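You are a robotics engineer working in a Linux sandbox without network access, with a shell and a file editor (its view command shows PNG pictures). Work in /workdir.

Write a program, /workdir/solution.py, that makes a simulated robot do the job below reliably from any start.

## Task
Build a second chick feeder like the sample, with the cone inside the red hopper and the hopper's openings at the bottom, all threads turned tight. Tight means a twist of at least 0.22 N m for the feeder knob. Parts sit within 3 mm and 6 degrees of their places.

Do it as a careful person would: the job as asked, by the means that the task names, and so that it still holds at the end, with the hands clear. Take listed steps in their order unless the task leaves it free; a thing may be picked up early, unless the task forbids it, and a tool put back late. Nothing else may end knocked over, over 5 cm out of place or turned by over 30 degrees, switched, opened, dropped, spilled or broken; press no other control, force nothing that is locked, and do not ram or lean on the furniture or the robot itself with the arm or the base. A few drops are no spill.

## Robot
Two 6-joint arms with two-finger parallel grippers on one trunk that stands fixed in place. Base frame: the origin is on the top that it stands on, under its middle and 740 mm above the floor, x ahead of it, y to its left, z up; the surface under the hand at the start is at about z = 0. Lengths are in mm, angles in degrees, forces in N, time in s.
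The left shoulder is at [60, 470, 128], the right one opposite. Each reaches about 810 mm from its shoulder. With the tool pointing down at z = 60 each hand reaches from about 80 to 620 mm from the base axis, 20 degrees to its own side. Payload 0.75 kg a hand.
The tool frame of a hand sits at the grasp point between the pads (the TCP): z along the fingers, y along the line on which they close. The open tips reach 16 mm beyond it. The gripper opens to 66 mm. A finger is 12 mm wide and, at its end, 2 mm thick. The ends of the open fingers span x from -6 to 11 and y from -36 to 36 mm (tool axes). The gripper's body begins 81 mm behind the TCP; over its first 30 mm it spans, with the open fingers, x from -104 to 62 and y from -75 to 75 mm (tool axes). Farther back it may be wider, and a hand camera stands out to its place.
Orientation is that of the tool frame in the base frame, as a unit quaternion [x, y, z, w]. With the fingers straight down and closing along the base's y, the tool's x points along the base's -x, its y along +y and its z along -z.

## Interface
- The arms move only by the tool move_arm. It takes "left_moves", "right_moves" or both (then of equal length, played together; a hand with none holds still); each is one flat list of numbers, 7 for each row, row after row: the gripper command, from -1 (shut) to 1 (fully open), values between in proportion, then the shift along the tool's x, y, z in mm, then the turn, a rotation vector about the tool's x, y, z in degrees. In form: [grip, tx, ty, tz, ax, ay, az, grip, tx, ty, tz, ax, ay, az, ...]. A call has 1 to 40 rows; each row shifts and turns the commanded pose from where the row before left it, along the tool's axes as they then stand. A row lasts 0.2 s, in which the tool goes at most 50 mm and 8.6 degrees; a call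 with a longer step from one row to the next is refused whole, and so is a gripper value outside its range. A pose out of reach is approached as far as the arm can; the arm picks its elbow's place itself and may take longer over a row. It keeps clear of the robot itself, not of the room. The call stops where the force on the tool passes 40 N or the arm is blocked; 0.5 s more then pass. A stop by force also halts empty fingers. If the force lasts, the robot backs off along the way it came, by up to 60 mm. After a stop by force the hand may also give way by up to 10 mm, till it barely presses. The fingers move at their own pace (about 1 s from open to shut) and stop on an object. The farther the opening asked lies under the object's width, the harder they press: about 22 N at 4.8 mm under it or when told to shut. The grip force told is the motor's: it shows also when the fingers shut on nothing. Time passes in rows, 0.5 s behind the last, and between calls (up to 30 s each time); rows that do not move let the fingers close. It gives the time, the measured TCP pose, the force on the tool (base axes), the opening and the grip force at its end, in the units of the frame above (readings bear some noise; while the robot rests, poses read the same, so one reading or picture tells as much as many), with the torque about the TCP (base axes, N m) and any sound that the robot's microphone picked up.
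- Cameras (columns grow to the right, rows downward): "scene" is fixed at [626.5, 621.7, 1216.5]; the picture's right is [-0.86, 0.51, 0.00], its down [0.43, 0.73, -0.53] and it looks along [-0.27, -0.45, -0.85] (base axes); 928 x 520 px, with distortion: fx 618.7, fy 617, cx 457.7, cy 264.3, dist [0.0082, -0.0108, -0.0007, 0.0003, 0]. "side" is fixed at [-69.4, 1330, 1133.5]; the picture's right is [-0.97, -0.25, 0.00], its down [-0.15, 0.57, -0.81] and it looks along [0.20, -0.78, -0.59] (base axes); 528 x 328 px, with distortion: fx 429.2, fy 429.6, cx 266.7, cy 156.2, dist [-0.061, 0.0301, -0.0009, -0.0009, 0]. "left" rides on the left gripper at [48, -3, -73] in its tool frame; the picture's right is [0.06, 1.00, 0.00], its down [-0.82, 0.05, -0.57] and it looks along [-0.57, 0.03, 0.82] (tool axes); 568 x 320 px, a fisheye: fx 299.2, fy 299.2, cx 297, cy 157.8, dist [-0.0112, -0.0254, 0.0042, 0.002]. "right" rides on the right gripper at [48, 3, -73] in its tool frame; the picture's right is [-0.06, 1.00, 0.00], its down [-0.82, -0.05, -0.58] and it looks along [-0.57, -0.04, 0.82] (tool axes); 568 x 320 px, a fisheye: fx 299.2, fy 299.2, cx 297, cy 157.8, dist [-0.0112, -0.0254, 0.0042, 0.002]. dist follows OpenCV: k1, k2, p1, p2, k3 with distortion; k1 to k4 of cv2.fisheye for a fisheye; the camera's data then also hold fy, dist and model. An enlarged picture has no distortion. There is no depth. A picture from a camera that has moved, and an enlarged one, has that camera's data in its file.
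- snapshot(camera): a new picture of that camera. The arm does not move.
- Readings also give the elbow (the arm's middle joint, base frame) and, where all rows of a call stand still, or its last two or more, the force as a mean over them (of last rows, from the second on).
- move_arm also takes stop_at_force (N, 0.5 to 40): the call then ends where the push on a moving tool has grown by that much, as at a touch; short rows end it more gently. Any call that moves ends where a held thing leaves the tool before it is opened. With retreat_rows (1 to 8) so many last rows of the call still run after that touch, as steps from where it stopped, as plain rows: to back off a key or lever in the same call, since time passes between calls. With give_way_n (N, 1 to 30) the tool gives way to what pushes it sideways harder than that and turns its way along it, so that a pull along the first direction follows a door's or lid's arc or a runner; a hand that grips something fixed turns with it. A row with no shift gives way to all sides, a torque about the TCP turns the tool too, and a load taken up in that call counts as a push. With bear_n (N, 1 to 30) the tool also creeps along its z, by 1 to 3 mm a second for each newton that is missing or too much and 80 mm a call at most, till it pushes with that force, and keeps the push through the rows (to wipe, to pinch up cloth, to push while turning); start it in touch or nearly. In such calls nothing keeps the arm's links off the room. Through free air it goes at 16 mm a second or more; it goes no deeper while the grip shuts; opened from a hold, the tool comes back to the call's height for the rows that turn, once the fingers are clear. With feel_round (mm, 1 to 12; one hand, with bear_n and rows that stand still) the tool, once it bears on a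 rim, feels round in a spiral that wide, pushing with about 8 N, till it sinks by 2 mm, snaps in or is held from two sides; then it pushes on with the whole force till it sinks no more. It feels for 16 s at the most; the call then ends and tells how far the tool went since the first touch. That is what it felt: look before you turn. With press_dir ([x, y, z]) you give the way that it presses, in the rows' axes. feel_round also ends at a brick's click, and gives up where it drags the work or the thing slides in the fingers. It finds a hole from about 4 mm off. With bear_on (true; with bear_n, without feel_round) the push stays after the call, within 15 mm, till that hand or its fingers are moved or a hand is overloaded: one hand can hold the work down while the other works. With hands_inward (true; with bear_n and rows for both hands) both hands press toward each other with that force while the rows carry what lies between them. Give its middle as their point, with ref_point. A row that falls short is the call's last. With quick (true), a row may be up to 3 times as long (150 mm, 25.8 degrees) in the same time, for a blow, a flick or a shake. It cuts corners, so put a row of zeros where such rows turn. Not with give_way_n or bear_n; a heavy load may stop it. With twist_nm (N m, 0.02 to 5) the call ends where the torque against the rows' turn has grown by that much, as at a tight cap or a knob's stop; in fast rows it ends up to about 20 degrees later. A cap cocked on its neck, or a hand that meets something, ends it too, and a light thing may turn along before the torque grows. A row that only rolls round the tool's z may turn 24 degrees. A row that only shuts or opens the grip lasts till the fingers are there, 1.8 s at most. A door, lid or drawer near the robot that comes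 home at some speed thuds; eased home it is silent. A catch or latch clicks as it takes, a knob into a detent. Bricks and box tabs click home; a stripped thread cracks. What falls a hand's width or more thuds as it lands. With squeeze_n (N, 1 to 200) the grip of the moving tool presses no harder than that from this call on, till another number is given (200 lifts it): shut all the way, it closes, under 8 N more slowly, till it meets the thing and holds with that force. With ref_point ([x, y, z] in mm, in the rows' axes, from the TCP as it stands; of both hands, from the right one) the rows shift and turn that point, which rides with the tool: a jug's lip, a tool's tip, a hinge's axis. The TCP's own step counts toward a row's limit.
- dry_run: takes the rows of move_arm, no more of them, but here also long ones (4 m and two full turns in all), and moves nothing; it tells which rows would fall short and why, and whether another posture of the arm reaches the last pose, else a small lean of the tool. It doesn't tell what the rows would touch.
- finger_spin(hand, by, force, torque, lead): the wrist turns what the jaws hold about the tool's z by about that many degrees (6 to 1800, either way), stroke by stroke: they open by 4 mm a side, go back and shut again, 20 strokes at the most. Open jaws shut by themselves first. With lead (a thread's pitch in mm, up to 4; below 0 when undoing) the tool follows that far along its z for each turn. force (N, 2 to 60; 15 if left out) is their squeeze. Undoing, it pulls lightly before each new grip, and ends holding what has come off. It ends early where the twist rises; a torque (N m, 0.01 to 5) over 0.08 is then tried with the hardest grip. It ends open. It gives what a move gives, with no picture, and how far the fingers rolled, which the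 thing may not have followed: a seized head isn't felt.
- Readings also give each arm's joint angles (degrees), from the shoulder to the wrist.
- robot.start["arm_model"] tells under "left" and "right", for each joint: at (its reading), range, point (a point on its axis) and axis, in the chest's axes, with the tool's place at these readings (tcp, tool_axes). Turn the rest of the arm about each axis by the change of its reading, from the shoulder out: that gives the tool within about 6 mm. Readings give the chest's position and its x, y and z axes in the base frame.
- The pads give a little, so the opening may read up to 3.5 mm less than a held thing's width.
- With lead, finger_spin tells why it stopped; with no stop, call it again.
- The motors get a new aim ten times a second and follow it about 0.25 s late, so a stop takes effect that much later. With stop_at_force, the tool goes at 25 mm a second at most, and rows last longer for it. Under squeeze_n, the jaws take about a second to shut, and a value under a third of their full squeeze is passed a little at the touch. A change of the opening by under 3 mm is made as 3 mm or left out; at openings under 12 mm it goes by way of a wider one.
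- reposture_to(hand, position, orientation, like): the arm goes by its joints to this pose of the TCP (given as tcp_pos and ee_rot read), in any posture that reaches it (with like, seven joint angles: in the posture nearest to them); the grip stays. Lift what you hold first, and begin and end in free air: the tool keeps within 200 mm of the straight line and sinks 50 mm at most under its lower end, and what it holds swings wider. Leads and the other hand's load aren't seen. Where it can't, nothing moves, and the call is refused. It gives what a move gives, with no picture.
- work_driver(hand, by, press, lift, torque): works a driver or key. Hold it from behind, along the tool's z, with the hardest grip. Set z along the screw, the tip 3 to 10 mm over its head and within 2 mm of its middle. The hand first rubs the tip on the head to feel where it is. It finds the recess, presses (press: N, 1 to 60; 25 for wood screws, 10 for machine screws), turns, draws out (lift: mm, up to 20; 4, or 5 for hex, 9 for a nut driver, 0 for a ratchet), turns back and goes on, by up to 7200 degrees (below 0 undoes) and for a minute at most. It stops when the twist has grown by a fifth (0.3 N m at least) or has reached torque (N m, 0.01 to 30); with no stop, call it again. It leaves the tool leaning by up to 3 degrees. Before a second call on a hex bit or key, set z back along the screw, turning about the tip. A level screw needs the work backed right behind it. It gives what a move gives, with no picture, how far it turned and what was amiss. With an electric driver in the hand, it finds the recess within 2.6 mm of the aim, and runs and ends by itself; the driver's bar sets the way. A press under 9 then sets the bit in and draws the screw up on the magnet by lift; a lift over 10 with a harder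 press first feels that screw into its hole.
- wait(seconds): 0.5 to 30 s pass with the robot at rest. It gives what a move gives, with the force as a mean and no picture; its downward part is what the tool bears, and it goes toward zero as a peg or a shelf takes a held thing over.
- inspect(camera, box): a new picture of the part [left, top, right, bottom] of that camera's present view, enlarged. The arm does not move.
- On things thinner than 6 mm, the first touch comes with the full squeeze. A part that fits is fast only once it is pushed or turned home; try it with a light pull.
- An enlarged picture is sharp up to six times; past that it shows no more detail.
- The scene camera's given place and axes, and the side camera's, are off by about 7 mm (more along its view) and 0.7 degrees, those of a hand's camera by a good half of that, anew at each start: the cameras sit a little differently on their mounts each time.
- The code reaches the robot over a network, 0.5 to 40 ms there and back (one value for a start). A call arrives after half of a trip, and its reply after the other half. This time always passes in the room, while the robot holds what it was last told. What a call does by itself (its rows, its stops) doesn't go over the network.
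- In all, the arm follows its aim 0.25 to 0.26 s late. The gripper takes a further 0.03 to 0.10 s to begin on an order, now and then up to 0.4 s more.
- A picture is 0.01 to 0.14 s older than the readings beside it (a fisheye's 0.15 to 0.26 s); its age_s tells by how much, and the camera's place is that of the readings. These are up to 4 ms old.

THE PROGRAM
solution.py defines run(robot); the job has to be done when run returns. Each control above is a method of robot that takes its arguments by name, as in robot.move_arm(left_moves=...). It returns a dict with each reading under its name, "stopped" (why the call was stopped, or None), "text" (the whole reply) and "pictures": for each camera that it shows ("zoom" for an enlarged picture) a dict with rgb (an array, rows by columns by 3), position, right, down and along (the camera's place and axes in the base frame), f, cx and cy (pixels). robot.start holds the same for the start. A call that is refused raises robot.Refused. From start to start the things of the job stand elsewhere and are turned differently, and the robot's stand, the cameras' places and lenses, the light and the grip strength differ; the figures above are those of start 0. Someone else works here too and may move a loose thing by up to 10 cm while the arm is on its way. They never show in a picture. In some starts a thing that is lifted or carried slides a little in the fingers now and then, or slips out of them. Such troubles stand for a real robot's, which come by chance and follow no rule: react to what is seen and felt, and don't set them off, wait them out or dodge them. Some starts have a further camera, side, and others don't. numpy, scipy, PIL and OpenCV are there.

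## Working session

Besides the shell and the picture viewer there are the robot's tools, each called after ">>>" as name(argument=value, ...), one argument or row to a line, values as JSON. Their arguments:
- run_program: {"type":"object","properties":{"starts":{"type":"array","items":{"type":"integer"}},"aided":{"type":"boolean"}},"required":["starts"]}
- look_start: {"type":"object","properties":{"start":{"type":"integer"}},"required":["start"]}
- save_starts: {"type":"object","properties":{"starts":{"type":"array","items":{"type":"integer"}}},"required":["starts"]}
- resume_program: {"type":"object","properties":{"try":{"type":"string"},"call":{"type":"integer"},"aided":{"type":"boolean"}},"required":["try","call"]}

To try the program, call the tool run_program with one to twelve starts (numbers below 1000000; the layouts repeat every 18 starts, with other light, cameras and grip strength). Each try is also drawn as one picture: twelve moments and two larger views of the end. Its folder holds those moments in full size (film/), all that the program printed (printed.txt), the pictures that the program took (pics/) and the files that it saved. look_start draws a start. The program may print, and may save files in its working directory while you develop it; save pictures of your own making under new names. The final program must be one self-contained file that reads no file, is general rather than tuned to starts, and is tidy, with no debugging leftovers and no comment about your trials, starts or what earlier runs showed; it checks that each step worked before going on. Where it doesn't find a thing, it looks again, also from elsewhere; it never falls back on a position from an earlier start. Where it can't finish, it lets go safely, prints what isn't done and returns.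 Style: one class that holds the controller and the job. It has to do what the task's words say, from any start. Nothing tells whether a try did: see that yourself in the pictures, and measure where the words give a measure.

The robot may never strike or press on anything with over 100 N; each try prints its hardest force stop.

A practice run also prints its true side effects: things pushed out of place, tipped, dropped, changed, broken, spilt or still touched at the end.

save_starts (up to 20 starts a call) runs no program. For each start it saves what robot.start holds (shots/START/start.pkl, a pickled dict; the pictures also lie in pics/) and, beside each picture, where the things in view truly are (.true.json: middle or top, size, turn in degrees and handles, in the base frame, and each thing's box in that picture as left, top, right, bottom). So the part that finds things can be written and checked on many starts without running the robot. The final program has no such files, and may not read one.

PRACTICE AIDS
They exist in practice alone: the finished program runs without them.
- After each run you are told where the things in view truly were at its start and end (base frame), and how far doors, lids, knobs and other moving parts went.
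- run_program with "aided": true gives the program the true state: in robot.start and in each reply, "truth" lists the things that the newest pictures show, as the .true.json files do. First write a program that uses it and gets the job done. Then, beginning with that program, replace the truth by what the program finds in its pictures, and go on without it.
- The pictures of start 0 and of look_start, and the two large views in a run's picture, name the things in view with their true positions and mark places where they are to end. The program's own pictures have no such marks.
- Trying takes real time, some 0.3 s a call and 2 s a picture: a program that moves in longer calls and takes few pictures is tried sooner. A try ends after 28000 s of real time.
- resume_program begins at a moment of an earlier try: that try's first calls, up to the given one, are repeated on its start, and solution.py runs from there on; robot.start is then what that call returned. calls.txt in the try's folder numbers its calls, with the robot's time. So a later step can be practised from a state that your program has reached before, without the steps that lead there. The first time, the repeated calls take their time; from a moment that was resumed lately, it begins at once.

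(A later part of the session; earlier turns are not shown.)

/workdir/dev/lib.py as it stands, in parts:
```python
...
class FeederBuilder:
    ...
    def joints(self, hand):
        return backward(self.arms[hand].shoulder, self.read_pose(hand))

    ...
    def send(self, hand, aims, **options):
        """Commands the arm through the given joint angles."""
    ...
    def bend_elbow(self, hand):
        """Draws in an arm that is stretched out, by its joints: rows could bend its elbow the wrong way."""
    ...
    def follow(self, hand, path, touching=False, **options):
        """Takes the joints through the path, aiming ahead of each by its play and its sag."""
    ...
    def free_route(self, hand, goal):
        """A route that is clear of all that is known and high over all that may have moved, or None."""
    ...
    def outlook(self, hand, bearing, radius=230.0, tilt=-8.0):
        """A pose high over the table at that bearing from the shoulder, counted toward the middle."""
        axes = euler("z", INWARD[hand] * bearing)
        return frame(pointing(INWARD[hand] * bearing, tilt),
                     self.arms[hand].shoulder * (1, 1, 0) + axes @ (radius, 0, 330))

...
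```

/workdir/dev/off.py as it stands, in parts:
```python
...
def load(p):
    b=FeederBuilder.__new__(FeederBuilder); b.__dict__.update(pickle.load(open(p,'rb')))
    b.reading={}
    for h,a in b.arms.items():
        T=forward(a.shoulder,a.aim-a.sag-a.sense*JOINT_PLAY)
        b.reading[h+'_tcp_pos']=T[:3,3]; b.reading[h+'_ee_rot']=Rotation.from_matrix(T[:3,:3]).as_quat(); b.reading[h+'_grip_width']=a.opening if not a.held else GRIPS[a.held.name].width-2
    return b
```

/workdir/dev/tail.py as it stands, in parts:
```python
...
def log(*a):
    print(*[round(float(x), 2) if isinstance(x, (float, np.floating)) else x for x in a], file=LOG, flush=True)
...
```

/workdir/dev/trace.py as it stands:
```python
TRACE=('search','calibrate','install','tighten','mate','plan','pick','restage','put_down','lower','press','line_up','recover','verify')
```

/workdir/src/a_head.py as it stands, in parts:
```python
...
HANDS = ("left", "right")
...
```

```bash
cd /workdir; cat src/z_job.py
```

```text
    # ---- making room and bringing things within reach

    def worker(self):
        return self.nearest_first(self.things["dish"][:3, 3])[0]

    def free_spots(self, radius, without):
        """Spots on the table where something that wide has room, with how much room it has."""
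        spots = box_points((120, -480, 0), (440, 480, 0), 10)[::2, :2]
        x, y, size = np.array(self.obstacles(HANDS[0], without)).T[:3]
        return spots, (np.hypot(spots[:, :1] - x, spots[:, 1:] - y) - size).min(1) - radius

    def awkwardness(self, spot):
        """How far a dish at this spot lies beyond the arms' easy reach."""
        away = {hand: self.distance(hand, spot) for hand in HANDS}
        limits = [3 * (min(away.values()) - 495), 190 - length(spot)]
        for name, limit, needed in (("rack", 510, self.slots), ("ring", 600, True)):
            if needed and name in self.things:
                limits.append(away[self.nearest_first(self.things[name][:3, 3])[0]] - limit)
        return np.maximum(limits, 0).sum()

    def place_dish(self):
        """Carries the dish, just off the table, to where the arms can work on it, if it isn't there."""
        dish = self.things["dish"]
        here = dish[:2, 3]
        if self.awkwardness(here) < 45:
            return
        spots, room = self.free_spots(85, dish)
        columns = self.obstacles(HANDS[0], dish)
        costs = [self.awkwardness(spot) + 0.05 * length(spot - here) + max(0, 35 - gap) for spot, gap in zip(spots, room)]
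        wanted = min(clearance(np.array([[*here, 10]]), columns) - 1, 85 + 10)
        for index in np.argsort(costs):
            spot = spots[index]
            if costs[index] > self.awkwardness(here) - 15:
                return
            if room[index] < 10 or clearance(np.linspace((*here, 10), (*spot, 10), 30), columns) < wanted:
                continue
            for grip in self.grips("dish"):
                for hand in HANDS:
                    start = self.pick_heading(hand, "dish", dish, grip)
                    if start.room < 6:
                        continue
                    heading = start.heading + self.bearing(hand, spot) - self.bearing(hand, here)
                    steps = [grip, grip @ frame(position=(0, 0, -self.way_in("dish")))]
                    if self.best_heading(hand, (*spot, 0), steps, [heading], 40, columns).room >= 6:
                        self.pick(hand, "dish", dish, grip, toward(start.heading), lift=6)
                        self.put_down(hand, (*spot, 0), heading)
                        self.calibrate(hand, 4, new_spot=True)
                        self.calibrate(OTHER[hand], 4)
                        return

    def restage(self, name):
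        """Stands a part that no hand can both take and fit where one can."""
        pose = self.things[name]
        spots, room = self.free_spots(SOLIDS[name].radius, pose)
        costs = [max(0, self.distance(self.worker(), spot) - 470) + 0.1 * length(spot - pose[:2, 3]) + 2 * max(0, 55 - gap)
                 for spot, gap in zip(spots, room)]
        tilts = GRIPS[name].tilts if name == "ring" else (0, 15, 30, 45)
        takes = [(hand, grip, self.pick_heading(hand, name, pose, grip))
                 for grip in self.grips(name, tilts) for hand in HANDS]
        for index in np.argsort(costs)[:120:4]:
            place = upright(*spots[index])
            if room[index] < 15 or length(place[:2, 3] - pose[:2, 3]) < 30:
                continue
            for hand, grip, take in takes:
                leave = take.room > 3 and self.pick_heading(hand, name, place, grip, without=pose)
                if leave and leave.room > 10:
                    self.pick(hand, name, pose, grip, toward(take.heading))
                    return self.put_down(hand, place[:3, 3], leave.heading)
        raise Setback(f"the {name} is out of reach")

    # ---- fitting a part

    def seat_headings(self, hand, name, twist):
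        """The ring only goes on where its holes meet the bars; other parts go on at any heading."""
        if name != "ring":
            return None
        dish = self.things["dish"]
        bearing = self.bearing(hand, dish[:3, 3])
        return bearing + wrap(yaw_of(dish) - twist + SOCKET_STEP * np.arange(7) - bearing)

    def next_seat(self, name):
        """Where on the dish the part belongs; bars fill the holes from the far side on."""
        if name != "bar":
            return upright(z=SEAT[name])
        taken = [place[:2, 3] for part, place in self.fitted if part == "bar"]
        free = [socket for socket in SOCKETS if all(length(socket - other) > 1 for other in taken)]
        hand = self.nearest_first(self.things["rack"][:3, 3])[0]
        socket = max(free, key=lambda socket: self.distance(hand, carry(self.things["dish"], (*socket, 0))))
        return upright(*socket, SEAT[name])

    def plan(self, name, seat):
        """The best hand, grip and part to fit at the seat, or None."""
        poses = [self.things[name]] if name in self.things else [self.slot_pose(slot) for slot in self.slots]
        best = None
        for rank, grip in enumerate(self.grips(name)):
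            for hand in HANDS:
                pose = min(poses, key=lambda pose: self.distance(hand, pose[:3, 3]))
                take = self.pick_heading(hand, name, pose, grip)
                if take.room < (0 if self.is_over(name, pose, seat) else 3):
                    continue
                twist = yaw_of(pose) - take.heading
                for short in (0, 10, 20, 30, 40) if name == "cone" else (0,):
                    fit_in = self.seat_heading(hand, name, seat, grip, self.seat_headings(hand, name, twist), short)
                    merit = take.merit + fit_in.merit - rank / len(GRIPS[name].asides) * 2.5 - short / 5
                    if fit_in.room > (-2 if name == "ring" else 3) and (best is None or merit > best.merit):
                        best = SimpleNamespace(merit=merit, hand=hand, pose=pose, grip=grip, short=short,
                                               heading=take.heading)
        return best

    def is_over(self, name, pose, seat):
        """Whether the part has found its way in, to whatever depth."""
        return length(pose[:2, 3] - seat[:2, 3]) < max(8, SOLIDS[name].profile[0, 0]) and lean_of(pose) < 20

    def fetch(self, name, seat):
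        """Gets the part into a hand that can fit it, and tells which hand that is."""
        if name in self.things and lean_of(self.things[name]) > 20:
            hand = self.pick_fallen(name, seat)
            if name == "bar":
                return hand
            self.put_aside(hand)
        plan = self.plan(name, seat)
        if plan is None and name != "bar" and not self.is_over(name, self.things[name], seat):
            self.restage(name)
            plan = self.plan(name, seat)
        if plan is None:
            raise Setback(f"no hand can fit the {name}")
        lift = 32
        if self.is_over(name, plan.pose, seat):
            lift = 0 if name == "knob" else max(ENTRY[name] + 24 - plan.pose[2, 3], 12)
        self.pick(plan.hand, name, plan.pose, plan.grip, toward(plan.heading), lift, plan.short)
        return plan.hand

    def watch(self, hand):
        """Has the other hand's camera measure the dish and the held part against each other."""
        held, observer = self.arms[hand].held, OTHER[hand]
        dish = self.measure(observer, "dish", self.things["dish"])
        guess = self.tool(hand) @ held.pose
        part = dish and self.measure(observer, held.name, guess, 8, (6, 6, 6, 4, 4, 4), own=guess)
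        if not part:
            return False
        self.things["dish"], held.pose = dish.pose, invert(self.tool(hand)) @ part.pose
        return True

    def mate(self, hand, local):
        """Sets the held part onto its seat."""
        held = self.arms[hand].held
        name, seat = held.name, self.things["dish"] @ local
        choice = self.seat_heading(hand, name, seat, held.grip, self.seat_headings(hand, name, held.twist), held.short)
        if choice.room < -2:
            self.put_aside(hand)
            raise Setback(f"the {hand} hand can't reach the seat of the {name}")
        turn = choice.heading + held.twist - yaw_of(seat)

        def over(height, aside=0):
            seat = self.things["dish"] @ local
            place = upright(*seat[:2, 3], seat[2, 3] + height - local[2, 3], yaw_of(seat) + turn)
            return place @ frame(position=(0, aside, 0)) @ invert(held.pose)

        self.make_way(hand, seat[:3, 3])
        if name == "bar":
            self.travel(hand, over(ENTRY[name] + 22))
        else:
            asides = [0] if name == "ring" else np.array([1, -1]) * (SOLIDS[name].radius + 28)
            self.travel(hand, max((over(ROD_TOP + 20, aside) for aside in asides),
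                                  key=lambda pose: self.joints_for(hand, pose)[2]))
        for attempt in range(5):
            self.check_hold(hand)
            if name == "ring" or attempt > 1 or (name == "bar" and lean_of(held.grip) < 142):
                if not (self.face(OTHER[hand], seat[:3, 3], 300, alone=False) and self.watch(hand)):
                    self.locate(hand, "dish", self.things["dish"])
            elif name == "bar" or not attempt:
                self.locate(hand, "dish", self.things["dish"])
            if name != "bar" and not attempt:
                self.glide(hand, over(ROD_TOP + 22), 8)
            if name in ("ring", "tube"):
                self.glide(hand, over(ENTRY[name] + 26), 6)
            self.glide(hand, over(ENTRY[name] + 13), 4)
            if name == "ring":
                self.watch(hand)
            self.advance(hand, over(ENTRY[name] + 1), held.pose[:3, 3])
            if self.advance(hand, over(ENTRY[name] - 6), held.pose[:3, 3], slack=0.5, push=7) < 2:
                return self.seat(hand, over(local[2, 3] + held.short))
            self.glide(hand, over(ENTRY[name] + 24), 4)
        raise Setback(f"the {name} doesn't find its way in")

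    def seat(self, hand, goal):
        """Lowers a part that has found its way in till it rests, rocking it where it catches."""
        arm, held = self.arms[hand], self.arms[hand].held
        foot, held.seated = held.pose[:3, 3], True
        if held.name == "knob":
            self.advance(hand, goal, foot, slack=1, push=5)
            return
        for rocking in (0, 3, 4, 5):
            if rocking:
                for angle in np.array([1, -2, 2, -2, 1]) * rocking * (0.4 if held.name == "ring" else 1):
                    self.roll(hand, arm.aim[5] + angle)
            gap = (carry(self.tool(hand), foot) - carry(goal, foot))[2]
            if gap > 1.5 and self.push(hand) < 16:
                gap = self.advance(hand, goal, foot, 10, slack=1.2, beyond=0 if held.short else 1.5, push=6)
            if gap < 1.5:
                return

    def is_seated(self, hand, name, local):
        """Whether the hand's camera shows the part on its seat."""
        seat = self.things["dish"] @ local
        found = self.measure(hand, name, seat, 6, (1.5, 1.5, 8, 2, 2, 2), own=seat)
        return bool(found) and found.score > 0.62 and -5 < found.pose[2, 3] - seat[2, 3] < 3

    # ---- the knob

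    def regrip(self, hand, angle, deepest=4.5):
        """Lets the knob go, rolls to the angle and takes it again where it now stands."""
        arm = self.arms[hand]
        knob = self.tool(hand) @ arm.held.pose
        self.follow(hand, [self.joints(hand)], touching=True)
        self.set_opening(hand, GRIPS["knob"].opening)
        self.roll(hand, angle)
        found = self.measure(hand, "knob", knob, 8, (6, 6, 6, 0.6, 0.6, 1), own=self.tool(hand) @ arm.held.pose)
        if found:
            knob = upright(*found.pose[:3, 3], yaw_of(self.tool(hand)) + 180)
            self.things["dish"][:2, 3] = knob[:2, 3]
            goal = knob @ arm.held.grip
            miss = goal[:3, 3] - self.tool(hand)[:3, 3]
            if length(miss[:2]) > 3 or miss[2] > deepest:
                for height in (20, 9):
                    self.glide(hand, moved(goal, (0, 0, height)), 4)
            self.advance(hand, goal, (0, 0, PINCH))
        self.set_opening(hand, 0)
        arm.held.pose = invert(self.tool(hand)) @ knob

    def twist_home(self, hand):
        """Turns the seated knob in small steps, bearing on it to keep the dish still. Returns the twist."""
        arm, widths = self.arms[hand], {}
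        self.regrip(hand, -60, deepest=2)
        lowest = (self.tool(hand) @ arm.held.pose @ arm.held.grip)[2, 3] - 7
        for angle in (-49, -38, -27, None):
            widths[arm.aim[5]] = self.width(hand)
            self.set_opening(hand, 42)
            self.roll(hand, min(widths, key=widths.get) if angle is None else angle)
            self.set_opening(hand, 0)
        twists = [0.0, 0.0]
        while len(twists) < 25 and min(twists[-2:]) < FULL_TWIST and self.tool(hand)[2, 3] > lowest:
            for _ in range(5):
                if self.push(hand) < 9 and self.tool(hand)[2, 3] > lowest:
                    self.shift_aim(hand, 1.3 * DOWN)
            self.roll(hand, arm.aim[5] + 3)
            twists.append(self.reading[hand + "_moment"][2])
            if self.width(hand) > min(widths.values()) + 1.3:
                break
        self.roll(hand, arm.aim[5] - 3)
        return np.sort(twists)[-2]

    def tighten(self, hand):
        """Runs the knob down its thread, stroke by stroke, and turns it tight."""
        self.park(OTHER[hand])
        twists = []
        for _ in range(18):
            if not self.roll(hand, 150, twist_nm=SEATED_TWIST) or self.reading[hand + "_moment"][2] > 0.14:
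                twists.append(self.twist_home(hand))
                if twists[-1] >= FULL_TWIST or (len(twists) > 1 and max(twists) >= LEAST_TWIST):
                    return
            self.regrip(hand, -150)
        raise Setback("the knob doesn't come tight")

    # ---- finding a part again

    def is_missing(self, name):
        spare_bars = len(self.slots) >= ORDER[len(self.fitted):].count("bar")
        return name not in self.things and not (name == "bar" and spare_bars)

    def look_at_seat(self, name, local):
        """Whether the part is on its seat. If it is caught above it, notes where."""
        seat = self.things["dish"] @ local
        for hand in self.nearest_first(seat[:3, 3]):
            if not self.face(hand, carry(seat, (0, 0, SOLIDS[name].height / 2)), 240, tilts=(20, 40, 0)):
                continue
            seat = self.locate(hand, "dish", self.things["dish"]) @ local
            if name != "knob" and self.is_seated(hand, name, local):
                return True
            turns = (0, 17, 34) if name == "ring" else (0,)
            found = self.measure(hand, name, moved(seat, (0, 0, 6)), 20, (5, 5, 15, 6, 6, 10), turns, own=seat)
            if found and found.score > 0.7 and self.is_over(name, found.pose, seat) and found.pose[2, 3] > seat[2, 3] - 5:
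                self.things[name] = found.pose
                break
        return False

    def look_at_rack(self):
        """Notes the bars that stand in slots which were thought empty."""
        for hand in self.nearest_first(self.things["rack"][:3, 3])[:1]:
            if self.face(hand, carry(self.things["rack"], (0, 0, 50)), 300):
                for slot in RACK_SLOTS.tolist():
                    pose = self.slot_pose(slot)
                    found = slot not in self.slots and self.measure(hand, "bar", pose, 4, (3, 3, 1.2, 1, 1, 1), own=pose)
                    if found and found.score > 0.7:
                        self.slots.append(slot)

    def find(self, name, local):
        """Looks for a part that is missing, nearest places first. True if it turns out to be on its seat."""
        last = self.last_places.get(name)
        if last is not None and length((last - self.things["dish"][:3, 3])[:2]) < 130 and self.look_at_seat(name, local):
            return True
        if name == "bar" and self.is_missing(name) and length((last - self.things["rack"][:3, 3])[:2]) < 140:
            self.look_at_rack()
        if not self.is_missing(name):
            return False
        for hand in self.tour(last):
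            view = self.look(hand)
            fallen, standing = self.find_fallen(hand, view, name), self.find_standing(hand, view, name)
            if fallen or standing:
                better = standing if standing and (not fallen or standing.score > fallen.score - 0.08) else fallen
                self.things[name] = better.pose
                return False
        raise Setback(f"the {name} can't be found")

    # ---- the whole job

    def survey(self):
        """Calibrates both arms on the dish and finds all the things on the table."""
        for hand in HANDS:
            self.bend_elbow(hand)
        self.require("dish")
        for hand in self.nearest_first(self.things["dish"][:3, 3]):
            self.calibrate(hand, 8)
        self.search(["sample", "ring", "rack", "tube", "lid", "cone", "knob"])
        self.require("rack")
        self.surveyed = True

    def release(self):
        """Frees a hand whose part has left it or is on the dish already."""
        for hand, arm in self.arms.items():
            if arm.held and (arm.held.seated or arm.held.name == "dish" or not self.is_holding(hand)):
                self.let_go(hand, arm.held.name)

    def install(self, name, local):
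        """One go at fitting a part, from wherever it is: on the table, in a hand or lost."""
        self.release()
        hand = next((hand for hand in HANDS if self.arms[hand].held), None)
        dish_has_moved = "dish" not in self.things
        self.require("dish")
        if hand is None:
            if name == "cone" or (dish_has_moved and name not in ("lid", "knob")):
                self.place_dish()
            if self.is_missing(name) and self.find(name, local):
                return
            hand = self.fetch(name, self.things["dish"] @ local)
        if not self.arms[hand].held.seated:
            self.mate(hand, local)
        if name == "knob":
            self.tighten(hand)
        self.let_go(hand, name)
        if not self.is_seated(hand, name, local):
            raise Setback(f"the {name} isn't seen on its seat")

    def withdraw(self, hand):
        """Puts down what the hand still holds and draws it back."""
        self.release()
        if self.arms[hand].held:
            self.put_aside(hand)
        self.park(hand)

    def persist(self, step, *arguments):
        """Goes at a step till it works; False if it doesn't."""
        for _ in range(PATIENCE):
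            try:
                step(*arguments)
                return True
            except (Setback, self.robot.Refused) as setback:
                print(f"Setback: {setback}.")
        return False

    def build(self):
        going = self.surveyed or self.persist(self.survey)
        while going and len(self.fitted) < len(ORDER):
            name = ORDER[len(self.fitted)]
            local = self.next_seat(name)
            going = self.persist(self.install, name, local)
            if going:
                self.fitted.append((name, local))
        for hand in HANDS:
            self.persist(self.withdraw, hand)
        left = ORDER[len(self.fitted):]
        print(f"Not done. Still to fit: {', '.join(left)}." if left else "The feeder is built and its knob is tight.")


def run(robot):
    FeederBuilder(robot).build()
```

```bash
cd /workdir; ls runs | tail -12; d=$(ls -d runs/030*37* | head -1); echo $d; head -12 $d/calls.txt | cut -c1-400; head -20 $d/log.txt | cut -c1-300; cat dev/x7.py; cat dev/build.py
```

```text
028_start40
028_start41
028_start42
028_start43
028_start44
028_start45
028_start46
028_start47
030_start37
030_start41
030_start48
030_start49
runs/030_start37
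1 1.5 s reposture_to
2 6.6 s move_arm
3 8.4 s reposture_to
4 12.5 s move_arm
5 15.8 s move_arm
6 15.9 s snapshot
7 16.0 s inspect
8 18.3 s move_arm
9 18.4 s inspect
10 20.0 s move_arm
11 20.0 s inspect
12 21.4 s move_arm
plan {0: 26, 1: 19, 3: 12, 5: 16, 7: 34, 8: 17, 9: 50, 10: 16, 11: 52}
[1 t2] search ['dish']
   STOPPED move_arm stopped in row 20 (right hand): the arm was blocked; the commanded pose is now the measured one
   RAISED search the right hand met something on its way
[3 t8] search ['dish']
   fit1 dish 0.93 n505 [227.8 117.6   4.1] yaw 129.0 lean 1.4 d [-4.8  1.2  4. ]
[7 t16] calibrate left 8
   fit2 dish 0.83 n434 [234.8 121.    2.4] yaw 129.4 lean 1.3 d [ 7.   3.3 -1.6]
   fit3 fingers 0.95 n169 [12.5  0.4 -3.9] yaw 0.3 lean 0.1 d [7.9 0.7 2.7]
   fit4 fingers 0.45 n155 [-6.6 -6.3  0.4] yaw 0.1 lean 0.1 d [-6.6 -6.3  0.4]
   fit5 fingers 0.41 n154 [-4.5 -5.7  5.7] yaw 0.1 lean 0.1 d [ 0.1 -6.  -0.8]
   fit6 fingers 0.96 n184 [12.4  0.5 -3.5] yaw 0.4 lean 0.1 d [7.8 0.7 3.1]
   fit7 fingers 0.96 n186 [12.4  0.5 -3.4] yaw 0.4 lean 0.1 d [12.4  0.5 -3.4]
   fit8 fingers 0.31 n160 [-9.1 -4.4  4.9] yaw 0.0 lean 0.1 d [-4.5 -4.7 -1.7]
   fit9 dish 0.91 n423 [248.6 113.1   0.8] yaw 129.6 lean 1.0 d [-1.4  3.4  0.8]
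   fit10 dish 0.86 n416 [249.5 111.6   0.1] yaw 132.0 lean 0.5 d [-3.3  3.7  0.1]
   fit11 dish 0.85 n541 [249.2 112.8  -1.5] yaw 131.0 lean 0.5 d [-2.1  0.8 -1.5]
   fit12 dish 0.89 n547 [250.7 115.4  -0.4] yaw 131.0 lean 0.3 d [ 0.4  1.8 -0.4]
   fit13 dish 0.89 n534 [250.2 114.1   0.6] yaw 130.9 lean 0.1 d [ 0.1 -0.8  0.6]
   fit14 dish 0.79 n548 [249.9 115.   -0.6] yaw 131.0 lean 0.2 d [-0.1 -0.  -0.6]
TRACE=('search','calibrate','install','tighten','mate','plan','pick','pick_fallen','put_aside','restage','put_down','advance','seat','find','look_at_seat','look_at_rack','find_fallen','is_seated','watch','regrip','twist_home')
def instrument():
    f=FeederBuilder.roll
    def g(self,hand,angle,**k):
        r=f(self,hand,angle,**k)
        if self.arms[hand].held and self.arms[hand].held.name=='knob' and self.width(hand)<36: log('     roll',round(angle),'z',self.tool(hand)[2,3],'M',self.reading[hand+'_moment'][2],'F',self.push(hand),'w',self.width(hand))
        return r
    FeederBuilder.roll=g
def experiment(b):
    instrument()
    b.build()
PATIENCE=4
def torture(b, plan):
    """plan: {index in ORDER: rows of carrying after which the fingers are opened}"""
    f=FeederBuilder.send
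    def g(self,hand,aims,**k):
        a=self.arms[hand]; i=len(self.fitted)
        if i in plan and a.held and not a.opening and a.held.name!='dish' and not a.held.seated:
            if plan[i]>=len(aims): plan[i]-=len(aims)+1
            else:
                f(self,hand,aims[:max(plan.pop(i),0)+1],**k)
                log('   DROP',a.held.name,P(self.tool(hand)@a.held.pose))
                self.set_opening(hand,min(GRIPS[a.held.name].width+10,66)); self.set_opening(hand,0)
                log('   NOT DROPPED'); return False
        return f(self,hand,aims,**k)
    FeederBuilder.send=g
    t=FeederBuilder.tour
    def tour(self,near=None):
        for n,h in enumerate(t(self,near)):
            if near is not None and n>=6: raise RuntimeError('lost')
            yield h
    FeederBuilder.tour=tour
def experiment(b):
    instrument()
    rng=np.random.default_rng(int(abs(b.robot.start['left_tcp_pos'][0]*10+b.robot.start['right_tcp_pos'][1]*7)))
    plan={i:int(rng.integers(5,60)) for i in DROPS}
    log('plan',plan); torture(b,plan)
    b.build()
DROPS=[0,1,3,5,7,8,9,10,11]
"""usage: build.py final | build.py EXPERIMENT.py [state.pkl]"""
import sys,glob,base64,re
src=''.join(open(f).read() for f in sorted(glob.glob('/workdir/src/*.py')))
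open('/workdir/dev/lib.py','w').write(src)
if sys.argv[1]=='final': out=src
else:
    state=base64.b64encode(open(sys.argv[2],'rb').read()).decode() if len(sys.argv)>2 else ''
    call0=int(re.findall(r'state_(\d+)',sys.argv[2])[0]) if state else 0
    out=src+f'\nSTATE={state!r}\nCALL0={call0}\n'+open('/workdir/dev/trace.py').read()+open('/workdir/dev/'+sys.argv[1]).read()+open('/workdir/dev/tail.py').read()
compile(out,'solution.py','exec'); open('/workdir/solution.py','w').write(out)
```

```bash
cd /workdir; ls dev; cat dev/tail.py 2>/dev/null | head -220; cat dev/off.py
```

```text
L
build.py
d2.py
d3.py
d4.py
dims.py
e1.py
e2.py
e3.py
e4.py
e5.py
e6.py
ed.py
f1.py
fits.py
k1.py
kin.py
lib.py
mini.py
mont.py
off.py
p1.py
p2.py
pk.py
s1.py
s2.py
src_028
stat.py
tail.py
trace.py
vis.py
x1.py
x2.py
x3.py
x4.py
x5.py
x6.py
x7.py

# ===== development only
import pickle, time, traceback, base64, sys
np.set_printoptions(suppress=True, precision=2, linewidth=220)
LOG = open('log.txt', 'w')
T0 = time.time()
def log(*a):
    print(*[round(float(x), 2) if isinstance(x, (float, np.floating)) else x for x in a], file=LOG, flush=True)
def P(T): return f"{T[:3,3].round(1)} yaw {yaw_of(T):.1f} lean {lean_of(T):.1f}"
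_fit = fit; NPIC = [0]; LAST = [None]
QUIET = [0]
def fit(view, model, guess, doubt, span=0.0, turns=(0,)):
    r = _fit(view, model, guess, doubt, span, turns)
    if QUIET[0]: return r
    name = '+'.join(sorted({n for n, _ in model.pieces})) or 'fingers'
    im = np.clip(view.image * 255, 0, 255).astype(np.uint8); im[view.blind > 0] = im[view.blind > 0] * 0.75 + (0, 0, 30)
    pts, px, ways = trace(view, r.pose, *visible_edges(view, model, r.pose))
    for p in px: cv2.circle(im, (int(p[0] * 16), int(p[1] * 16)), 14, (0, 255, 0), -1, cv2.LINE_AA, 4)
    NPIC[0] += 1; cv2.putText(im, f'{NPIC[0]} {name} {r.score:.2f}', (4, 22), 0, 0.7, (0, 255, 255), 2)
    cv2.imwrite(f'fit{NPIC[0]:03d}.jpg', im[..., ::-1], [cv2.IMWRITE_JPEG_QUALITY, 88])
    log(f'   fit{NPIC[0]}', name, f'{r.score:.2f} n{len(px)}', P(r.pose), 'd', (carry(r.pose, model.middle) - carry(guess, model.middle)).round(1))
    return r
_anyhow = spot_anyhow
def spot_anyhow(view, name, places):
    QUIET[0] = 1; t = time.process_time(); r = _anyhow(view, name, places); QUIET[0] = 0
    im = np.clip(view.image * 255, 0, 255).astype(np.uint8)
    NPIC[0] += 1; pickle.dump(({**view.__dict__, 'image': im.copy(), 'slopes': {}}, name, places), open(f'view{NPIC[0]:03d}.pkl', 'wb'))
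    for k, f in list(enumerate(r[:4]))[::-1]:
        for p in trace(view, f.pose, *visible_edges(view, part_model(name), f.pose, 3))[1]: cv2.circle(im, (int(p[0]), int(p[1])), 0, [(0, 255, 0), (255, 255, 0), (255, 0, 0), (255, 0, 255)][k], -1)
    cv2.putText(im, f'{NPIC[0]} {name} ' + ' '.join(f'{f.score:.2f}' for f in r[:4]), (4, 22), 0, 0.7, (0, 255, 255), 2)
    cv2.imwrite(f'fit{NPIC[0]:03d}.jpg', im[..., ::-1], [cv2.IMWRITE_JPEG_QUALITY, 92])
    log(f'   anyhow{NPIC[0]}', name, f'{time.process_time() - t:.0f}s', *[f'{f.score:.2f}{carry(f.pose, part_model(name).middle).round(0)}' for f in r[:4]])
    return r
class Spy:
    def __init__(s, robot): s.r = robot; s.n = 0; s.start = robot.start; s.Refused = robot.Refused; s.truth = robot.start.get('truth', [])
    def __getattr__(s, k):
        def call(**a):
            s.n += 1; o = getattr(s.r, k)(**a)
            if o.get('truth'): s.truth = o['truth']
            if o.get('stopped'): log('   STOPPED', k, o['stopped'])
            for line in o['text'].split('\n'):
                if any(w in line.lower() for w in ('sound', 'heard', 'click', 'thud', 'crack', 'short')): log('   TEXT', s.n, line[:200])
            if k in ('finger_spin',): log('   SPIN', a, [l for l in o['text'].split('\n') if not l.startswith(('left_', 'right_', 'chest', 'truth'))][:6])
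            return o
        return call
def traced(cls, name):
    f = getattr(cls, name)
    def g(self, *a, **k):
        show = lambda x: (x[:3,3].round(0) if isinstance(x, np.ndarray) and x.shape == (4, 4) else x if isinstance(x, (str, int, float, list)) and len(str(x)) < 80 else '')
        log(f'[{self.robot.n} t{self.reading["clock"]:.0f}]', name, *[show(x) for x in a])
        if name in SAVE: save(self, name)
        try: r = f(self, *a, **k)
        except (Setback, RuntimeError) as e: log('   RAISED', name, e); raise
        if name in ('advance', 'pick', 'seat', 'regrip'): state(self, a[0], f'-> {r if r is None else round(r,1)}')
        elif name == 'plan' and r: log('   ->', r.hand, 'tilt', 180 - lean_of(r.grip), 'aside', r.grip[1, 3], 'short', r.short, 'merit', r.merit, 'head', r.heading)
        elif name in ('find_fallen', 'find_standing') and r: log('   ->', name, round(r.score, 2), P(r.pose))
        elif isinstance(r, (bool, np.bool_, float)) and not (r is True or r is np.True_): log('   ->', name, r)
        return r
    setattr(cls, name, g)
def state(b, h, tag=''):
    a = b.arms[h]; log('   ', tag, 'tool', b.tool(h)[:3, 3].round(1), 'F', np.array(b.reading[h + '_ft_force']), 'w', b.width(h), *(['part', P(b.tool(h) @ a.held.pose)] if a.held else []))
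def save(self, tag):
    state = {k: v for k, v in self.__dict__.items() if k not in ('robot', 'reading')}
    state['lenses'] = {c: {**l, 'rgb': l['rgb'].shape} for c, l in self.lenses.items()}
    pickle.dump(state, open(f'state_{self.robot.n + CALL0}.pkl', 'wb'))
SAVE = ('install', 'tighten', 'mate', 'find', 'pick_fallen')
for n in TRACE:
    if hasattr(FeederBuilder, n): traced(FeederBuilder, n)
def report(b):
    for h, a in b.arms.items(): log(h, 'offsets', a.offsets, 'mount', (a.mount[:3, 3] - a.given_mount[:3, 3]))
    for n, T in b.things.items(): log(n, P(T))
def run(robot):
    spy = Spy(robot)
    if STATE:
        b = FeederBuilder.__new__(FeederBuilder); b.__dict__.update(pickle.loads(base64.b64decode(STATE))); b.robot = spy
        b.lenses = {c: {**l, 'rgb': np.zeros(l['rgb'], np.uint8)} for c, l in b.lenses.items()}
        b.__dict__.setdefault('surveyed', True); b.__dict__.setdefault('last_places', {}); b.slots = [list(map(int, s)) for s in b.slots]
        b.reading = robot.start if 'left_tcp_pos' in robot.start else robot.wait(seconds=0.5)
        for a in b.arms.values():
            if a.seen_mount is a.given_mount: a.seen_mount = a.given_mount.copy()
    else: b = FeederBuilder(spy)
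    try: experiment(b)
    except Exception:
        log(traceback.format_exc()); print(traceback.format_exc()[-400:])
    report(b); save(b, 'end'); log('calls', spy.n, 'cpu', time.process_time(), 'wall', time.time() - T0)
import sys,pickle; sys.path.insert(0,'/workdir/dev')
from lib import *
np.set_printoptions(suppress=True,precision=1,linewidth=200)
def load(p):
    b=FeederBuilder.__new__(FeederBuilder); b.__dict__.update(pickle.load(open(p,'rb')))
    b.reading={}
    for h,a in b.arms.items():
        T=forward(a.shoulder,a.aim-a.sag-a.sense*JOINT_PLAY)
        b.reading[h+'_tcp_pos']=T[:3,3]; b.reading[h+'_ee_rot']=Rotation.from_matrix(T[:3,:3]).as_quat(); b.reading[h+'_grip_width']=a.opening if not a.held else GRIPS[a.held.name].width-2
    return b
```

```bash
cd /workdir; cat > dev/x8.py <<'EOF'
TRACE=()
def experiment(b):
    def show(tag):
        for h in HANDS: log(tag,h,np.array(b.reading[h+'_joint angles']),'mine',b.joints(h),'aim',b.arms[h].aim,'tcp',b.reading[h+'_tcp_pos'])
    show('start')
    for h in HANDS: b.bend_elbow(h)
    log(b.reading['text'][:600])
    show('bent')
    h='right'
    path=b.free_route(h,b.outlook(h,5,270,0))
    for j in path: log('  ',j)
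    for k in range(0,len(path),4):
        ok=b.follow(h,path[k:k+4]); log(ok,np.array(b.reading[h+'_joint angles']),'mine',b.joints(h),'want',path[k:k+4][-1])
        if not ok: break
EOF
python3 dev/build.py x8.py
```

```text
(no output)
```

>>> run_program(
  starts=[37],
  aided=true,
)

```text
start 37: the program ran to its end; ended at 4 s after 2 calls; force stops 0; side effects: none; picture: runs/031_start37/film.png
truly, at the start (base frame, mm): feeder dish middle [247.0, 113.0, 83.0], turned -127.0 degrees; guard bar middle [313.0, 425.0, 51.0], turned -90.0 degrees; guard bar middle [313.0, 375.0, 51.0], turned -90.0 degrees; guard bar middle [313.0, 325.0, 51.0], turned -90.0 degrees; guard bar middle [313.0, 275.0, 51.0], turned -90.0 degrees; guard bar middle [257.0, 400.0, 51.0], turned -90.0 degrees; guard bar middle [257.0, 350.0, 51.0], turned -90.0 degrees; guard bar middle [257.0, 300.0, 51.0], turned -90.0 degrees; spreader cone middle [430.0, 322.0, 24.0], turned -44.0 degrees; guard ring middle [209.0, -243.0, 6.0], turned 146.0 degrees; hopper tube middle [376.0, 411.0, 63.0], turned 65.0 degrees; hopper lid middle [560.0, -150.0, 12.0], turned -58.0 degrees; feeder knob middle [325.0, -52.0, 16.0], turned -149.0 degrees; sample sign middle [610.0, 10.0, 30.0], turned -94.0 degrees; sample feeder middle [620.0, 240.0, 91.0], turned -80.0 degrees
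truly, at the end (base frame, mm): feeder dish middle [247.0, 113.0, 83.0], turned -127.0 degrees; guard bar middle [313.0, 425.0, 51.0], turned -90.0 degrees; guard bar middle [313.0, 375.0, 51.0], turned -90.0 degrees; guard bar middle [313.0, 325.0, 51.0], turned -90.0 degrees; guard bar middle [313.0, 275.0, 51.0], turned -90.0 degrees; guard bar middle [257.0, 400.0, 51.0], turned -90.0 degrees; guard bar middle [257.0, 350.0, 51.0], turned -90.0 degrees; guard bar middle [257.0, 300.0, 51.0], turned -90.0 degrees; spreader cone middle [430.0, 322.0, 24.0], turned -44.0 degrees; guard ring middle [209.0, -243.0, 6.0], turned 146.0 degrees; hopper tube middle [376.0, 411.0, 63.0], turned 65.0 degrees; hopper lid middle [560.0, -150.0, 12.0], turned -58.0 degrees; feeder knob middle [325.0, -52.0, 16.0], turned -149.0 degrees; sample sign middle [610.0, 10.0, 30.0], turned -94.0 degrees; sample feeder middle [620.0, 240.0, 91.0], turned -80.0 degrees
```

```bash
cd /workdir; cut -c1-260 runs/031_start37/log.txt
```

```text
start left [ 37.5  -4.3   0.   79.3  -0.1 105.8  37.3] mine [-37.45  83.1   68.05   0.02 105.78 -37.33] aim [-37.45  83.1   68.05   0.02 105.78 -37.33] tcp [317.2, 273.1, 309.8]
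start right [ 64.4  50.6   0.   10.9   0.1 119.4  64.3] mine [ 64.46  30.24   3.81  -0.04 117.31  64.33] aim [ 64.46  30.24   3.81  -0.04 117.31  64.33] tcp [288.6, 8.1, 215.8]
clock: 1.5
left_tcp_pos: [317.2, 273.2, 309.8]
left_ee_rot: [0.001, 1.0, 0.004, -0.005]
left_ft_force: [0.7, -0.2, 1.4]
left_moment: [0.03, 0.03, 0.0]
left_grip_width: 66.1
left_finger_force: 0.0
left_joint angles: [37.5, -4.3, 0.0, 79.3, -0.1, 105.8, 37.3]
left_elbow: [88.8, 448.0, 432.0]
right_tcp_pos: [282.6, -4.7, 231.2]
right_ee_rot: [-0.001, 1.0, -0.014, -0.008]
right_ft_force: [1.5, 2.6, 2.3]
right_moment: [0.09, -0.07, 0.0]
right_grip_width: 66.1
right_finger_force: 0.1
right_joint angles: [64.4, 53.3, 0.0, 1.9, 0.1, 126.7, 64.3]
right_elbow: [179.0, -221.0, 260.0]
chest position: [-0.
bent left [ 37.5  -4.3   0.   79.3  -0.1 105.8  37.3] mine [-37.43  83.11  68.06   0.02 105.78 -37.31] aim [-37.45  83.1   68.05   0.02 105.78 -37.33] tcp [317.2, 273.2, 309.8]
bent right [ 64.4  53.3   0.    1.9   0.1 126.7  64.3] mine [ 64.38  34.99   9.83   0.15 117.    64.33] aim [ 64.46  52.24  38.81  -0.04 104.31  64.33] tcp [282.6, -4.7, 231.2]
   [ 60.89  38.38  13.61   0.14 116.51  60.55]
   [ 57.4   41.77  17.38   0.13 116.02  56.76]
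   [ 53.9   45.17  21.15   0.12 115.54  52.98]
   [ 50.41  48.56  24.92   0.11 115.05  49.2 ]
   [ 46.92  51.95  28.69   0.1  114.56  45.41]
   [ 43.42  55.34  32.46   0.1  114.07  41.63]
   [ 39.93  58.73  36.23   0.09 113.58  37.84]
   [ 36.44  62.12  40.     0.08 113.1   34.06]
   [ 32.94  65.52  43.77   0.07 112.61  30.27]
   [ 29.45  68.91  47.54   0.06 112.12  26.49]
   [ 25.96  72.3   51.32   0.05 111.63  22.71]
   [ 22.47  75.69  55.09   0.04 111.15  18.92]
   [ 18.97  79.08  58.86   0.03 110.66  15.14]
   [ 15.48  82.47  62.63   0.03 110.17  11.35]
   [ 11.99  85.87  66.4    0.02 109.68   7.57]
   [  8.49  89.26  70.17   0.01 109.2    3.78]
   [  6.4   91.29  72.43   0.   108.9    1.51]
   [  5.42  92.24  73.49   0.   108.77   0.45]
   [  5.    92.65  73.94  -0.   108.71  -0.  ]
   STOPPED move_arm stopped in row 5 (right hand): the arm was blocked; the commanded pose is now the measured one
False [ 56.5  52.    0.    1.5   0.3 126.9  56.3] mine [ 56.49  36.52   9.92   0.18 116.98  56.22] want [ 50.41  48.56  24.92   0.11 115.05  49.2 ]
left offsets [0. 0. 0. 0. 0. 0.] mount [0. 0. 0.]
right offsets [0. 0. 0. 0. 0. 0.] mount [0. 0. 0.]
calls 2 cpu 0.4 wall 1.59
```

```bash
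cd /workdir; cat > dev/x8.py <<'EOF'
TRACE=()
def experiment(b):
    def show(tag):
        for h in ['right']: log(tag,h,np.array(b.reading[h+'_joint angles']),'mine',b.joints(h),'aim',b.arms[h].aim,'tcp',b.reading[h+'_tcp_pos'])
    show('start')
    log(b.robot.start['arm_model']['right'])
    for k in range(3):
        b.bend_elbow('right')
        log([l for l in b.reading['text'].split('\n') if not l.startswith(('left_', 'right_', 'chest', 'truth'))])
        show('bent')
    h='right'
    path=b.free_route(h,b.outlook(h,5,270,0))
    for k in range(0,len(path),8):
        ok=b.follow(h,path[k:k+8]); log(ok,np.array(b.reading[h+'_joint angles']),'mine',b.joints(h),'want',path[k:k+8][-1])
        if not ok: break
EOF
python3 dev/build.py x8.py
```

```text
(no output)
```

>>> run_program(
  starts=[37],
  aided=true,
)

```text
start 37: the program ran to its end; ended at 6 s after 4 calls; force stops 0; side effects: none; picture: runs/032_start37/film.png
truly, at the start (base frame, mm): feeder dish middle [247.0, 113.0, 83.0], turned -127.0 degrees; guard bar middle [313.0, 425.0, 51.0], turned -90.0 degrees; guard bar middle [313.0, 375.0, 51.0], turned -90.0 degrees; guard bar middle [313.0, 325.0, 51.0], turned -90.0 degrees; guard bar middle [313.0, 275.0, 51.0], turned -90.0 degrees; guard bar middle [257.0, 400.0, 51.0], turned -90.0 degrees; guard bar middle [257.0, 350.0, 51.0], turned -90.0 degrees; guard bar middle [257.0, 300.0, 51.0], turned -90.0 degrees; spreader cone middle [430.0, 322.0, 24.0], turned -44.0 degrees; guard ring middle [209.0, -243.0, 6.0], turned 146.0 degrees; hopper tube middle [376.0, 411.0, 63.0], turned 65.0 degrees; hopper lid middle [560.0, -150.0, 12.0], turned -58.0 degrees; feeder knob middle [325.0, -52.0, 16.0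], turned -149.0 degrees; sample sign middle [610.0, 10.0, 30.0], turned -94.0 degrees; sample feeder middle [620.0, 240.0, 91.0], turned -80.0 degrees
truly, at the end (base frame, mm): feeder dish middle [247.0, 113.0, 83.0], turned -127.0 degrees; guard bar middle [313.0, 425.0, 51.0], turned -90.0 degrees; guard bar middle [313.0, 375.0, 51.0], turned -90.0 degrees; guard bar middle [313.0, 325.0, 51.0], turned -90.0 degrees; guard bar middle [313.0, 275.0, 51.0], turned -90.0 degrees; guard bar middle [257.0, 400.0, 51.0], turned -90.0 degrees; guard bar middle [257.0, 350.0, 51.0], turned -90.0 degrees; guard bar middle [257.0, 300.0, 51.0], turned -90.0 degrees; spreader cone middle [430.0, 322.0, 24.0], turned -44.0 degrees; guard ring middle [209.0, -243.0, 6.0], turned 146.0 degrees; hopper tube middle [376.0, 411.0, 63.0], turned 65.0 degrees; hopper lid middle [560.0, -150.0, 12.0], turned -58.0 degrees; feeder knob middle [325.0, -52.0, 16.0], turned -149.0 degrees; sample sign middle [610.0, 10.0, 30.0], turned -94.0 degrees; sample feeder middle [620.0, 240.0, 91.0], turned -80.0 degrees
```

```bash
cd /workdir; cut -c1-900 runs/032_start37/log.txt
```

```text
start right [ 64.4  50.6   0.   10.9   0.1 119.4  64.3] mine [ 64.46  30.24   3.81  -0.04 117.31  64.33] aim [ 64.46  30.24   3.81  -0.04 117.31  64.33] tcp [288.6, 8.1, 215.8]
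{'at': [64.42, 50.59, 0.0, 10.91, 0.1, 119.44, 64.28], 'range': [[-175.0, 175.0], [-104.0, 70.0], [0.0, 0.0], [2.0, 178.0], [-175.0, 175.0], [-105.0, 126.0], [-175.0, 175.0]], 'point': [[60.0, -470.0, -48.0], [60.0, -470.0, 0.0], [60.0, -470.0, 0.0], [176.4, -226.8, 144.5], [252.3, -68.3, 239.9], [290.3, 11.0, 287.6], [289.4, 9.5, 182.9]], 'axis': [[0.0, 0.0, 1.0], [-0.902, 0.4318, 0.0], [0.0, 0.0, 0.0], [-0.902, 0.4318, 0.0], [0.3795, 0.7927, 0.4772], [-0.9023, 0.431, 0.0016], [-0.0085, -0.0141, -0.9999]], 'slides': [False, False, False, False, False, False, False], 'tcp': [288.6, 8.1, 87.9], 'tool_axes': [[-1.0, -0.0024, 0.0078], [-0.0025, 0.9999, -0.0141], [-0.0077, -0.0141, -0.9999]]}
['clock: 1.5']
bent right [ 64.4  53.3   0.    1.9   0.1 126.7  64.3] mine [ 64.38  34.99   9.83   0.15 117.    64.33] aim [ 64.46  52.24  38.81  -0.04 104.31  64.33] tcp [282.6, -4.7, 231.2]
['clock: 2.4']
bent right [ 64.4  53.3   0.    1.9   0.1 126.7  64.3] mine [ 64.38  34.99   9.83   0.15 117.    64.33] aim [ 64.38  56.99  44.83   0.15 104.    64.33] tcp [282.6, -4.7, 231.2]
['clock: 3.1']
bent right [ 64.4  53.3   0.    1.9   0.1 126.7  64.3] mine [ 64.38  34.99   9.83   0.15 117.    64.33] aim [ 64.38  56.99  44.83   0.15 104.    64.33] tcp [282.6, -4.7, 231.2]
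   STOPPED move_arm stopped in row 10 (right hand): the arm was blocked; the commanded pose is now the measured one
False [ 56.4  52.    0.    1.5   0.3 126.9  56.1] mine [ 56.34  36.41   9.73   0.28 117.12  56.12] want [ 36.44  62.12  40.     0.08 113.1   34.06]
left offsets [0. 0. 0. 0. 0. 0.] mount [0. 0. 0.]
right offsets [0. 0. 0. 0. 0. 0.] mount [0. 0. 0.]
calls 4 cpu 0.39 wall 3.56
```

```bash
cd /workdir; python3 - <<'EOF'
import pickle,glob
for f in sorted(glob.glob('shots/*/start.pkl'),key=lambda f:int(f.split('/')[1])):
    s=pickle.load(open(f,'rb')); print(f.split('/')[1],s['left_joint angles'][3],s['right_joint angles'][3],end=' | ')
EOF
cat > dev/x8.py <<'EOF'
TRACE=()
def experiment(b):
    def show(tag):
        for h in ['right']: log(tag,b.reading['clock'],h,np.array(b.reading[h+'_joint angles']),'mine',b.joints(h),'aim',b.arms[h].aim,'tcp',b.reading[h+'_tcp_pos'])
    show('start')
    for k in range(3):
        b.bend_elbow('right')
        show('bent')
        if b.reading['right_joint angles'][3]>24: break
        b.send('right',[b.joints('right')]); show('sync')
    h='right'
    path=b.free_route(h,b.outlook(h,5,270,0))
    for k in range(0,len(path),8):
        ok=b.follow(h,path[k:k+8]); log(ok,np.array(b.reading[h+'_joint angles']),'mine',b.joints(h),'want',path[k:k+8][-1])
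        if not ok: break
EOF
python3 dev/build.py x8.py
```

```text
0 32.9 72.2 | 1 93.2 38.4 | 2 76.2 76.8 | 3 48.0 91.5 | 4 71.8 51.9 | 5 81.5 60.4 | 6 80.1 55.3 | 7 73.4 37.4 | 8 51.5 73.6 | 9 77.1 37.2 | 10 55.3 87.7 | 11 62.2 69.0 | 12 82.9 57.9 | 13 99.4 91.2 | 14 93.4 61.9 | 15 77.8 54.0 | 16 82.4 56.9 | 17 81.5 59.7 | 37 79.3 10.9 | 41 81.8 39.4 | 
```

>>> run_program(
  starts=[37],
  aided=true,
)

```text
start 37: the program ran to its end; ended at 14 s after 9 calls; force stops 0; side effects: none; picture: runs/033_start37/film.png
truly, at the start (base frame, mm): feeder dish middle [247.0, 113.0, 83.0], turned -127.0 degrees; guard bar middle [313.0, 425.0, 51.0], turned -90.0 degrees; guard bar middle [313.0, 375.0, 51.0], turned -90.0 degrees; guard bar middle [313.0, 325.0, 51.0], turned -90.0 degrees; guard bar middle [313.0, 275.0, 51.0], turned -90.0 degrees; guard bar middle [257.0, 400.0, 51.0], turned -90.0 degrees; guard bar middle [257.0, 350.0, 51.0], turned -90.0 degrees; guard bar middle [257.0, 300.0, 51.0], turned -90.0 degrees; spreader cone middle [430.0, 322.0, 24.0], turned -44.0 degrees; guard ring middle [209.0, -243.0, 6.0], turned 146.0 degrees; hopper tube middle [376.0, 411.0, 63.0], turned 65.0 degrees; hopper lid middle [560.0, -150.0, 12.0], turned -58.0 degrees; feeder knob middle [325.0, -52.0, 16.0], turned -149.0 degrees; sample sign middle [610.0, 10.0, 30.0], turned -94.0 degrees; sample feeder middle [620.0, 240.0, 91.0], turned -80.0 degrees
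truly, at the end (base frame, mm): feeder dish middle [247.0, 113.0, 83.0], turned -127.0 degrees; guard bar middle [313.0, 425.0, 51.0], turned -90.0 degrees; guard bar middle [313.0, 375.0, 51.0], turned -90.0 degrees; guard bar middle [313.0, 325.0, 51.0], turned -90.0 degrees; guard bar middle [313.0, 275.0, 51.0], turned -90.0 degrees; guard bar middle [257.0, 400.0, 51.0], turned -90.0 degrees; guard bar middle [257.0, 350.0, 51.0], turned -90.0 degrees; guard bar middle [257.0, 300.0, 51.0], turned -90.0 degrees; spreader cone middle [430.0, 322.0, 24.0], turned -44.0 degrees; guard ring middle [209.0, -243.0, 6.0], turned 146.0 degrees; hopper tube middle [376.0, 411.0, 63.0], turned 65.0 degrees; hopper lid middle [560.0, -150.0, 12.0], turned -58.0 degrees; feeder knob middle [325.0, -52.0, 16.0], turned -149.0 degrees; sample feeder middle [620.0, 240.0, 91.0], turned -80.0 degrees
```

```bash
cd /workdir; cut -c1-300 runs/033_start37/log.txt
```

```text
start 0.0 right [ 64.4  50.6   0.   10.9   0.1 119.4  64.3] mine [ 64.46  30.24   3.81  -0.04 117.31  64.33] aim [ 64.46  30.24   3.81  -0.04 117.31  64.33] tcp [288.6, 8.1, 215.8]
bent 1.5 right [ 64.4  53.3   0.    1.9   0.1 126.7  64.3] mine [ 64.4   34.69   9.39   0.09 117.25  64.33] aim [ 64.46  52.24  38.81  -0.04 104.31  64.33] tcp [282.7, -4.5, 230.6]
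sync 2.5 right [ 64.4  54.1   0.    1.9   0.1 126.7  64.3] mine [ 64.46  34.02   9.54  -0.01 117.14  64.34] aim [ 64.4   34.69   9.39   0.09 117.25  64.33] tcp [283.1, -3.2, 223.8]
bent 3.9 right [ 64.4  54.1   0.    1.9   0.1 126.7  64.3] mine [ 64.46  34.02   9.54  -0.01 117.14  64.34] aim [ 64.46  56.02  44.54  -0.01 104.14  64.34] tcp [283.1, -3.2, 223.8]
sync 5.0 right [ 64.4  54.2   0.    2.4   0.1 126.7  64.3] mine [ 64.44  33.53   9.3    0.12 117.46  64.38] aim [ 64.46  34.02   9.54  -0.01 117.14  64.34] tcp [282.9, -3.1, 220.6]
bent 6.4 right [ 64.4  54.2   0.    2.4   0.1 126.7  64.3] mine [ 64.44  33.53   9.3    0.12 117.46  64.38] aim [ 64.44  55.53  44.3    0.12 104.46  64.38] tcp [282.9, -3.1, 220.6]
sync 7.5 right [ 64.4  55.    0.    2.3   0.1 126.7  64.3] mine [ 64.4   32.43   8.55   0.12 117.87  64.22] aim [ 64.44  33.53   9.3    0.12 117.46  64.38] tcp [283.8, -2.1, 214.1]
True [ 39.9  19.5   0.   52.5   0.1 111.9  37.9] mine [ 39.85  59.33  41.38   0.17 111.8   37.95] want [ 39.94  60.8   41.73   0.07 111.41  37.77]
True [ 12.3  -8.7   0.   79.4  -0.2 109.    7.5] mine [ 12.31  87.46  68.15  -0.18 108.99   7.43] want [ 11.99  86.28  67.5    0.01 109.25   7.55]
True [  5.1 -13.9   0.   85.2  -0.1 108.8   0.2] mine [  5.07  92.73  74.    -0.12 108.74   0.21] want [  5.    92.65  73.94  -0.   108.71  -0.  ]
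left offsets [0. 0. 0. 0. 0. 0.] mount [0. 0. 0.]
right offsets [0. 0. 0. 0. 0. 0.] mount [0. 0. 0.]
calls 9 cpu 0.35 wall 7.71
```

```bash
cd /workdir; cat > dev/x8.py <<'EOF'
TRACE=()
def experiment(b):
    h='right'; arm=b.arms[h]
    def show(tag):
        log(tag,b.reading['clock'],h,np.array(b.reading[h+'_joint angles']),'mine',b.joints(h),'aim',b.arms[h].aim,'tcp',b.reading[h+'_tcp_pos'])
    show('start')
    b.bend_elbow(h); show('bent')
    b.send('right',[b.joints('right')]); show('sync')
    j=b.joints(h)
    # pitch past the wrist's limit, arm stretched
    for extra in (4,8,12,16):
        b.send(h,[np.r_[j[0],j[1]-j[2]/2+6,0.5,0,j[4]+6+extra,j[5]]]); show('pitch')
    b.send(h,[j+(0,22,35,0,-13,0)]); show('in')
EOF
python3 dev/build.py x8.py
```

```text
(no output)
```

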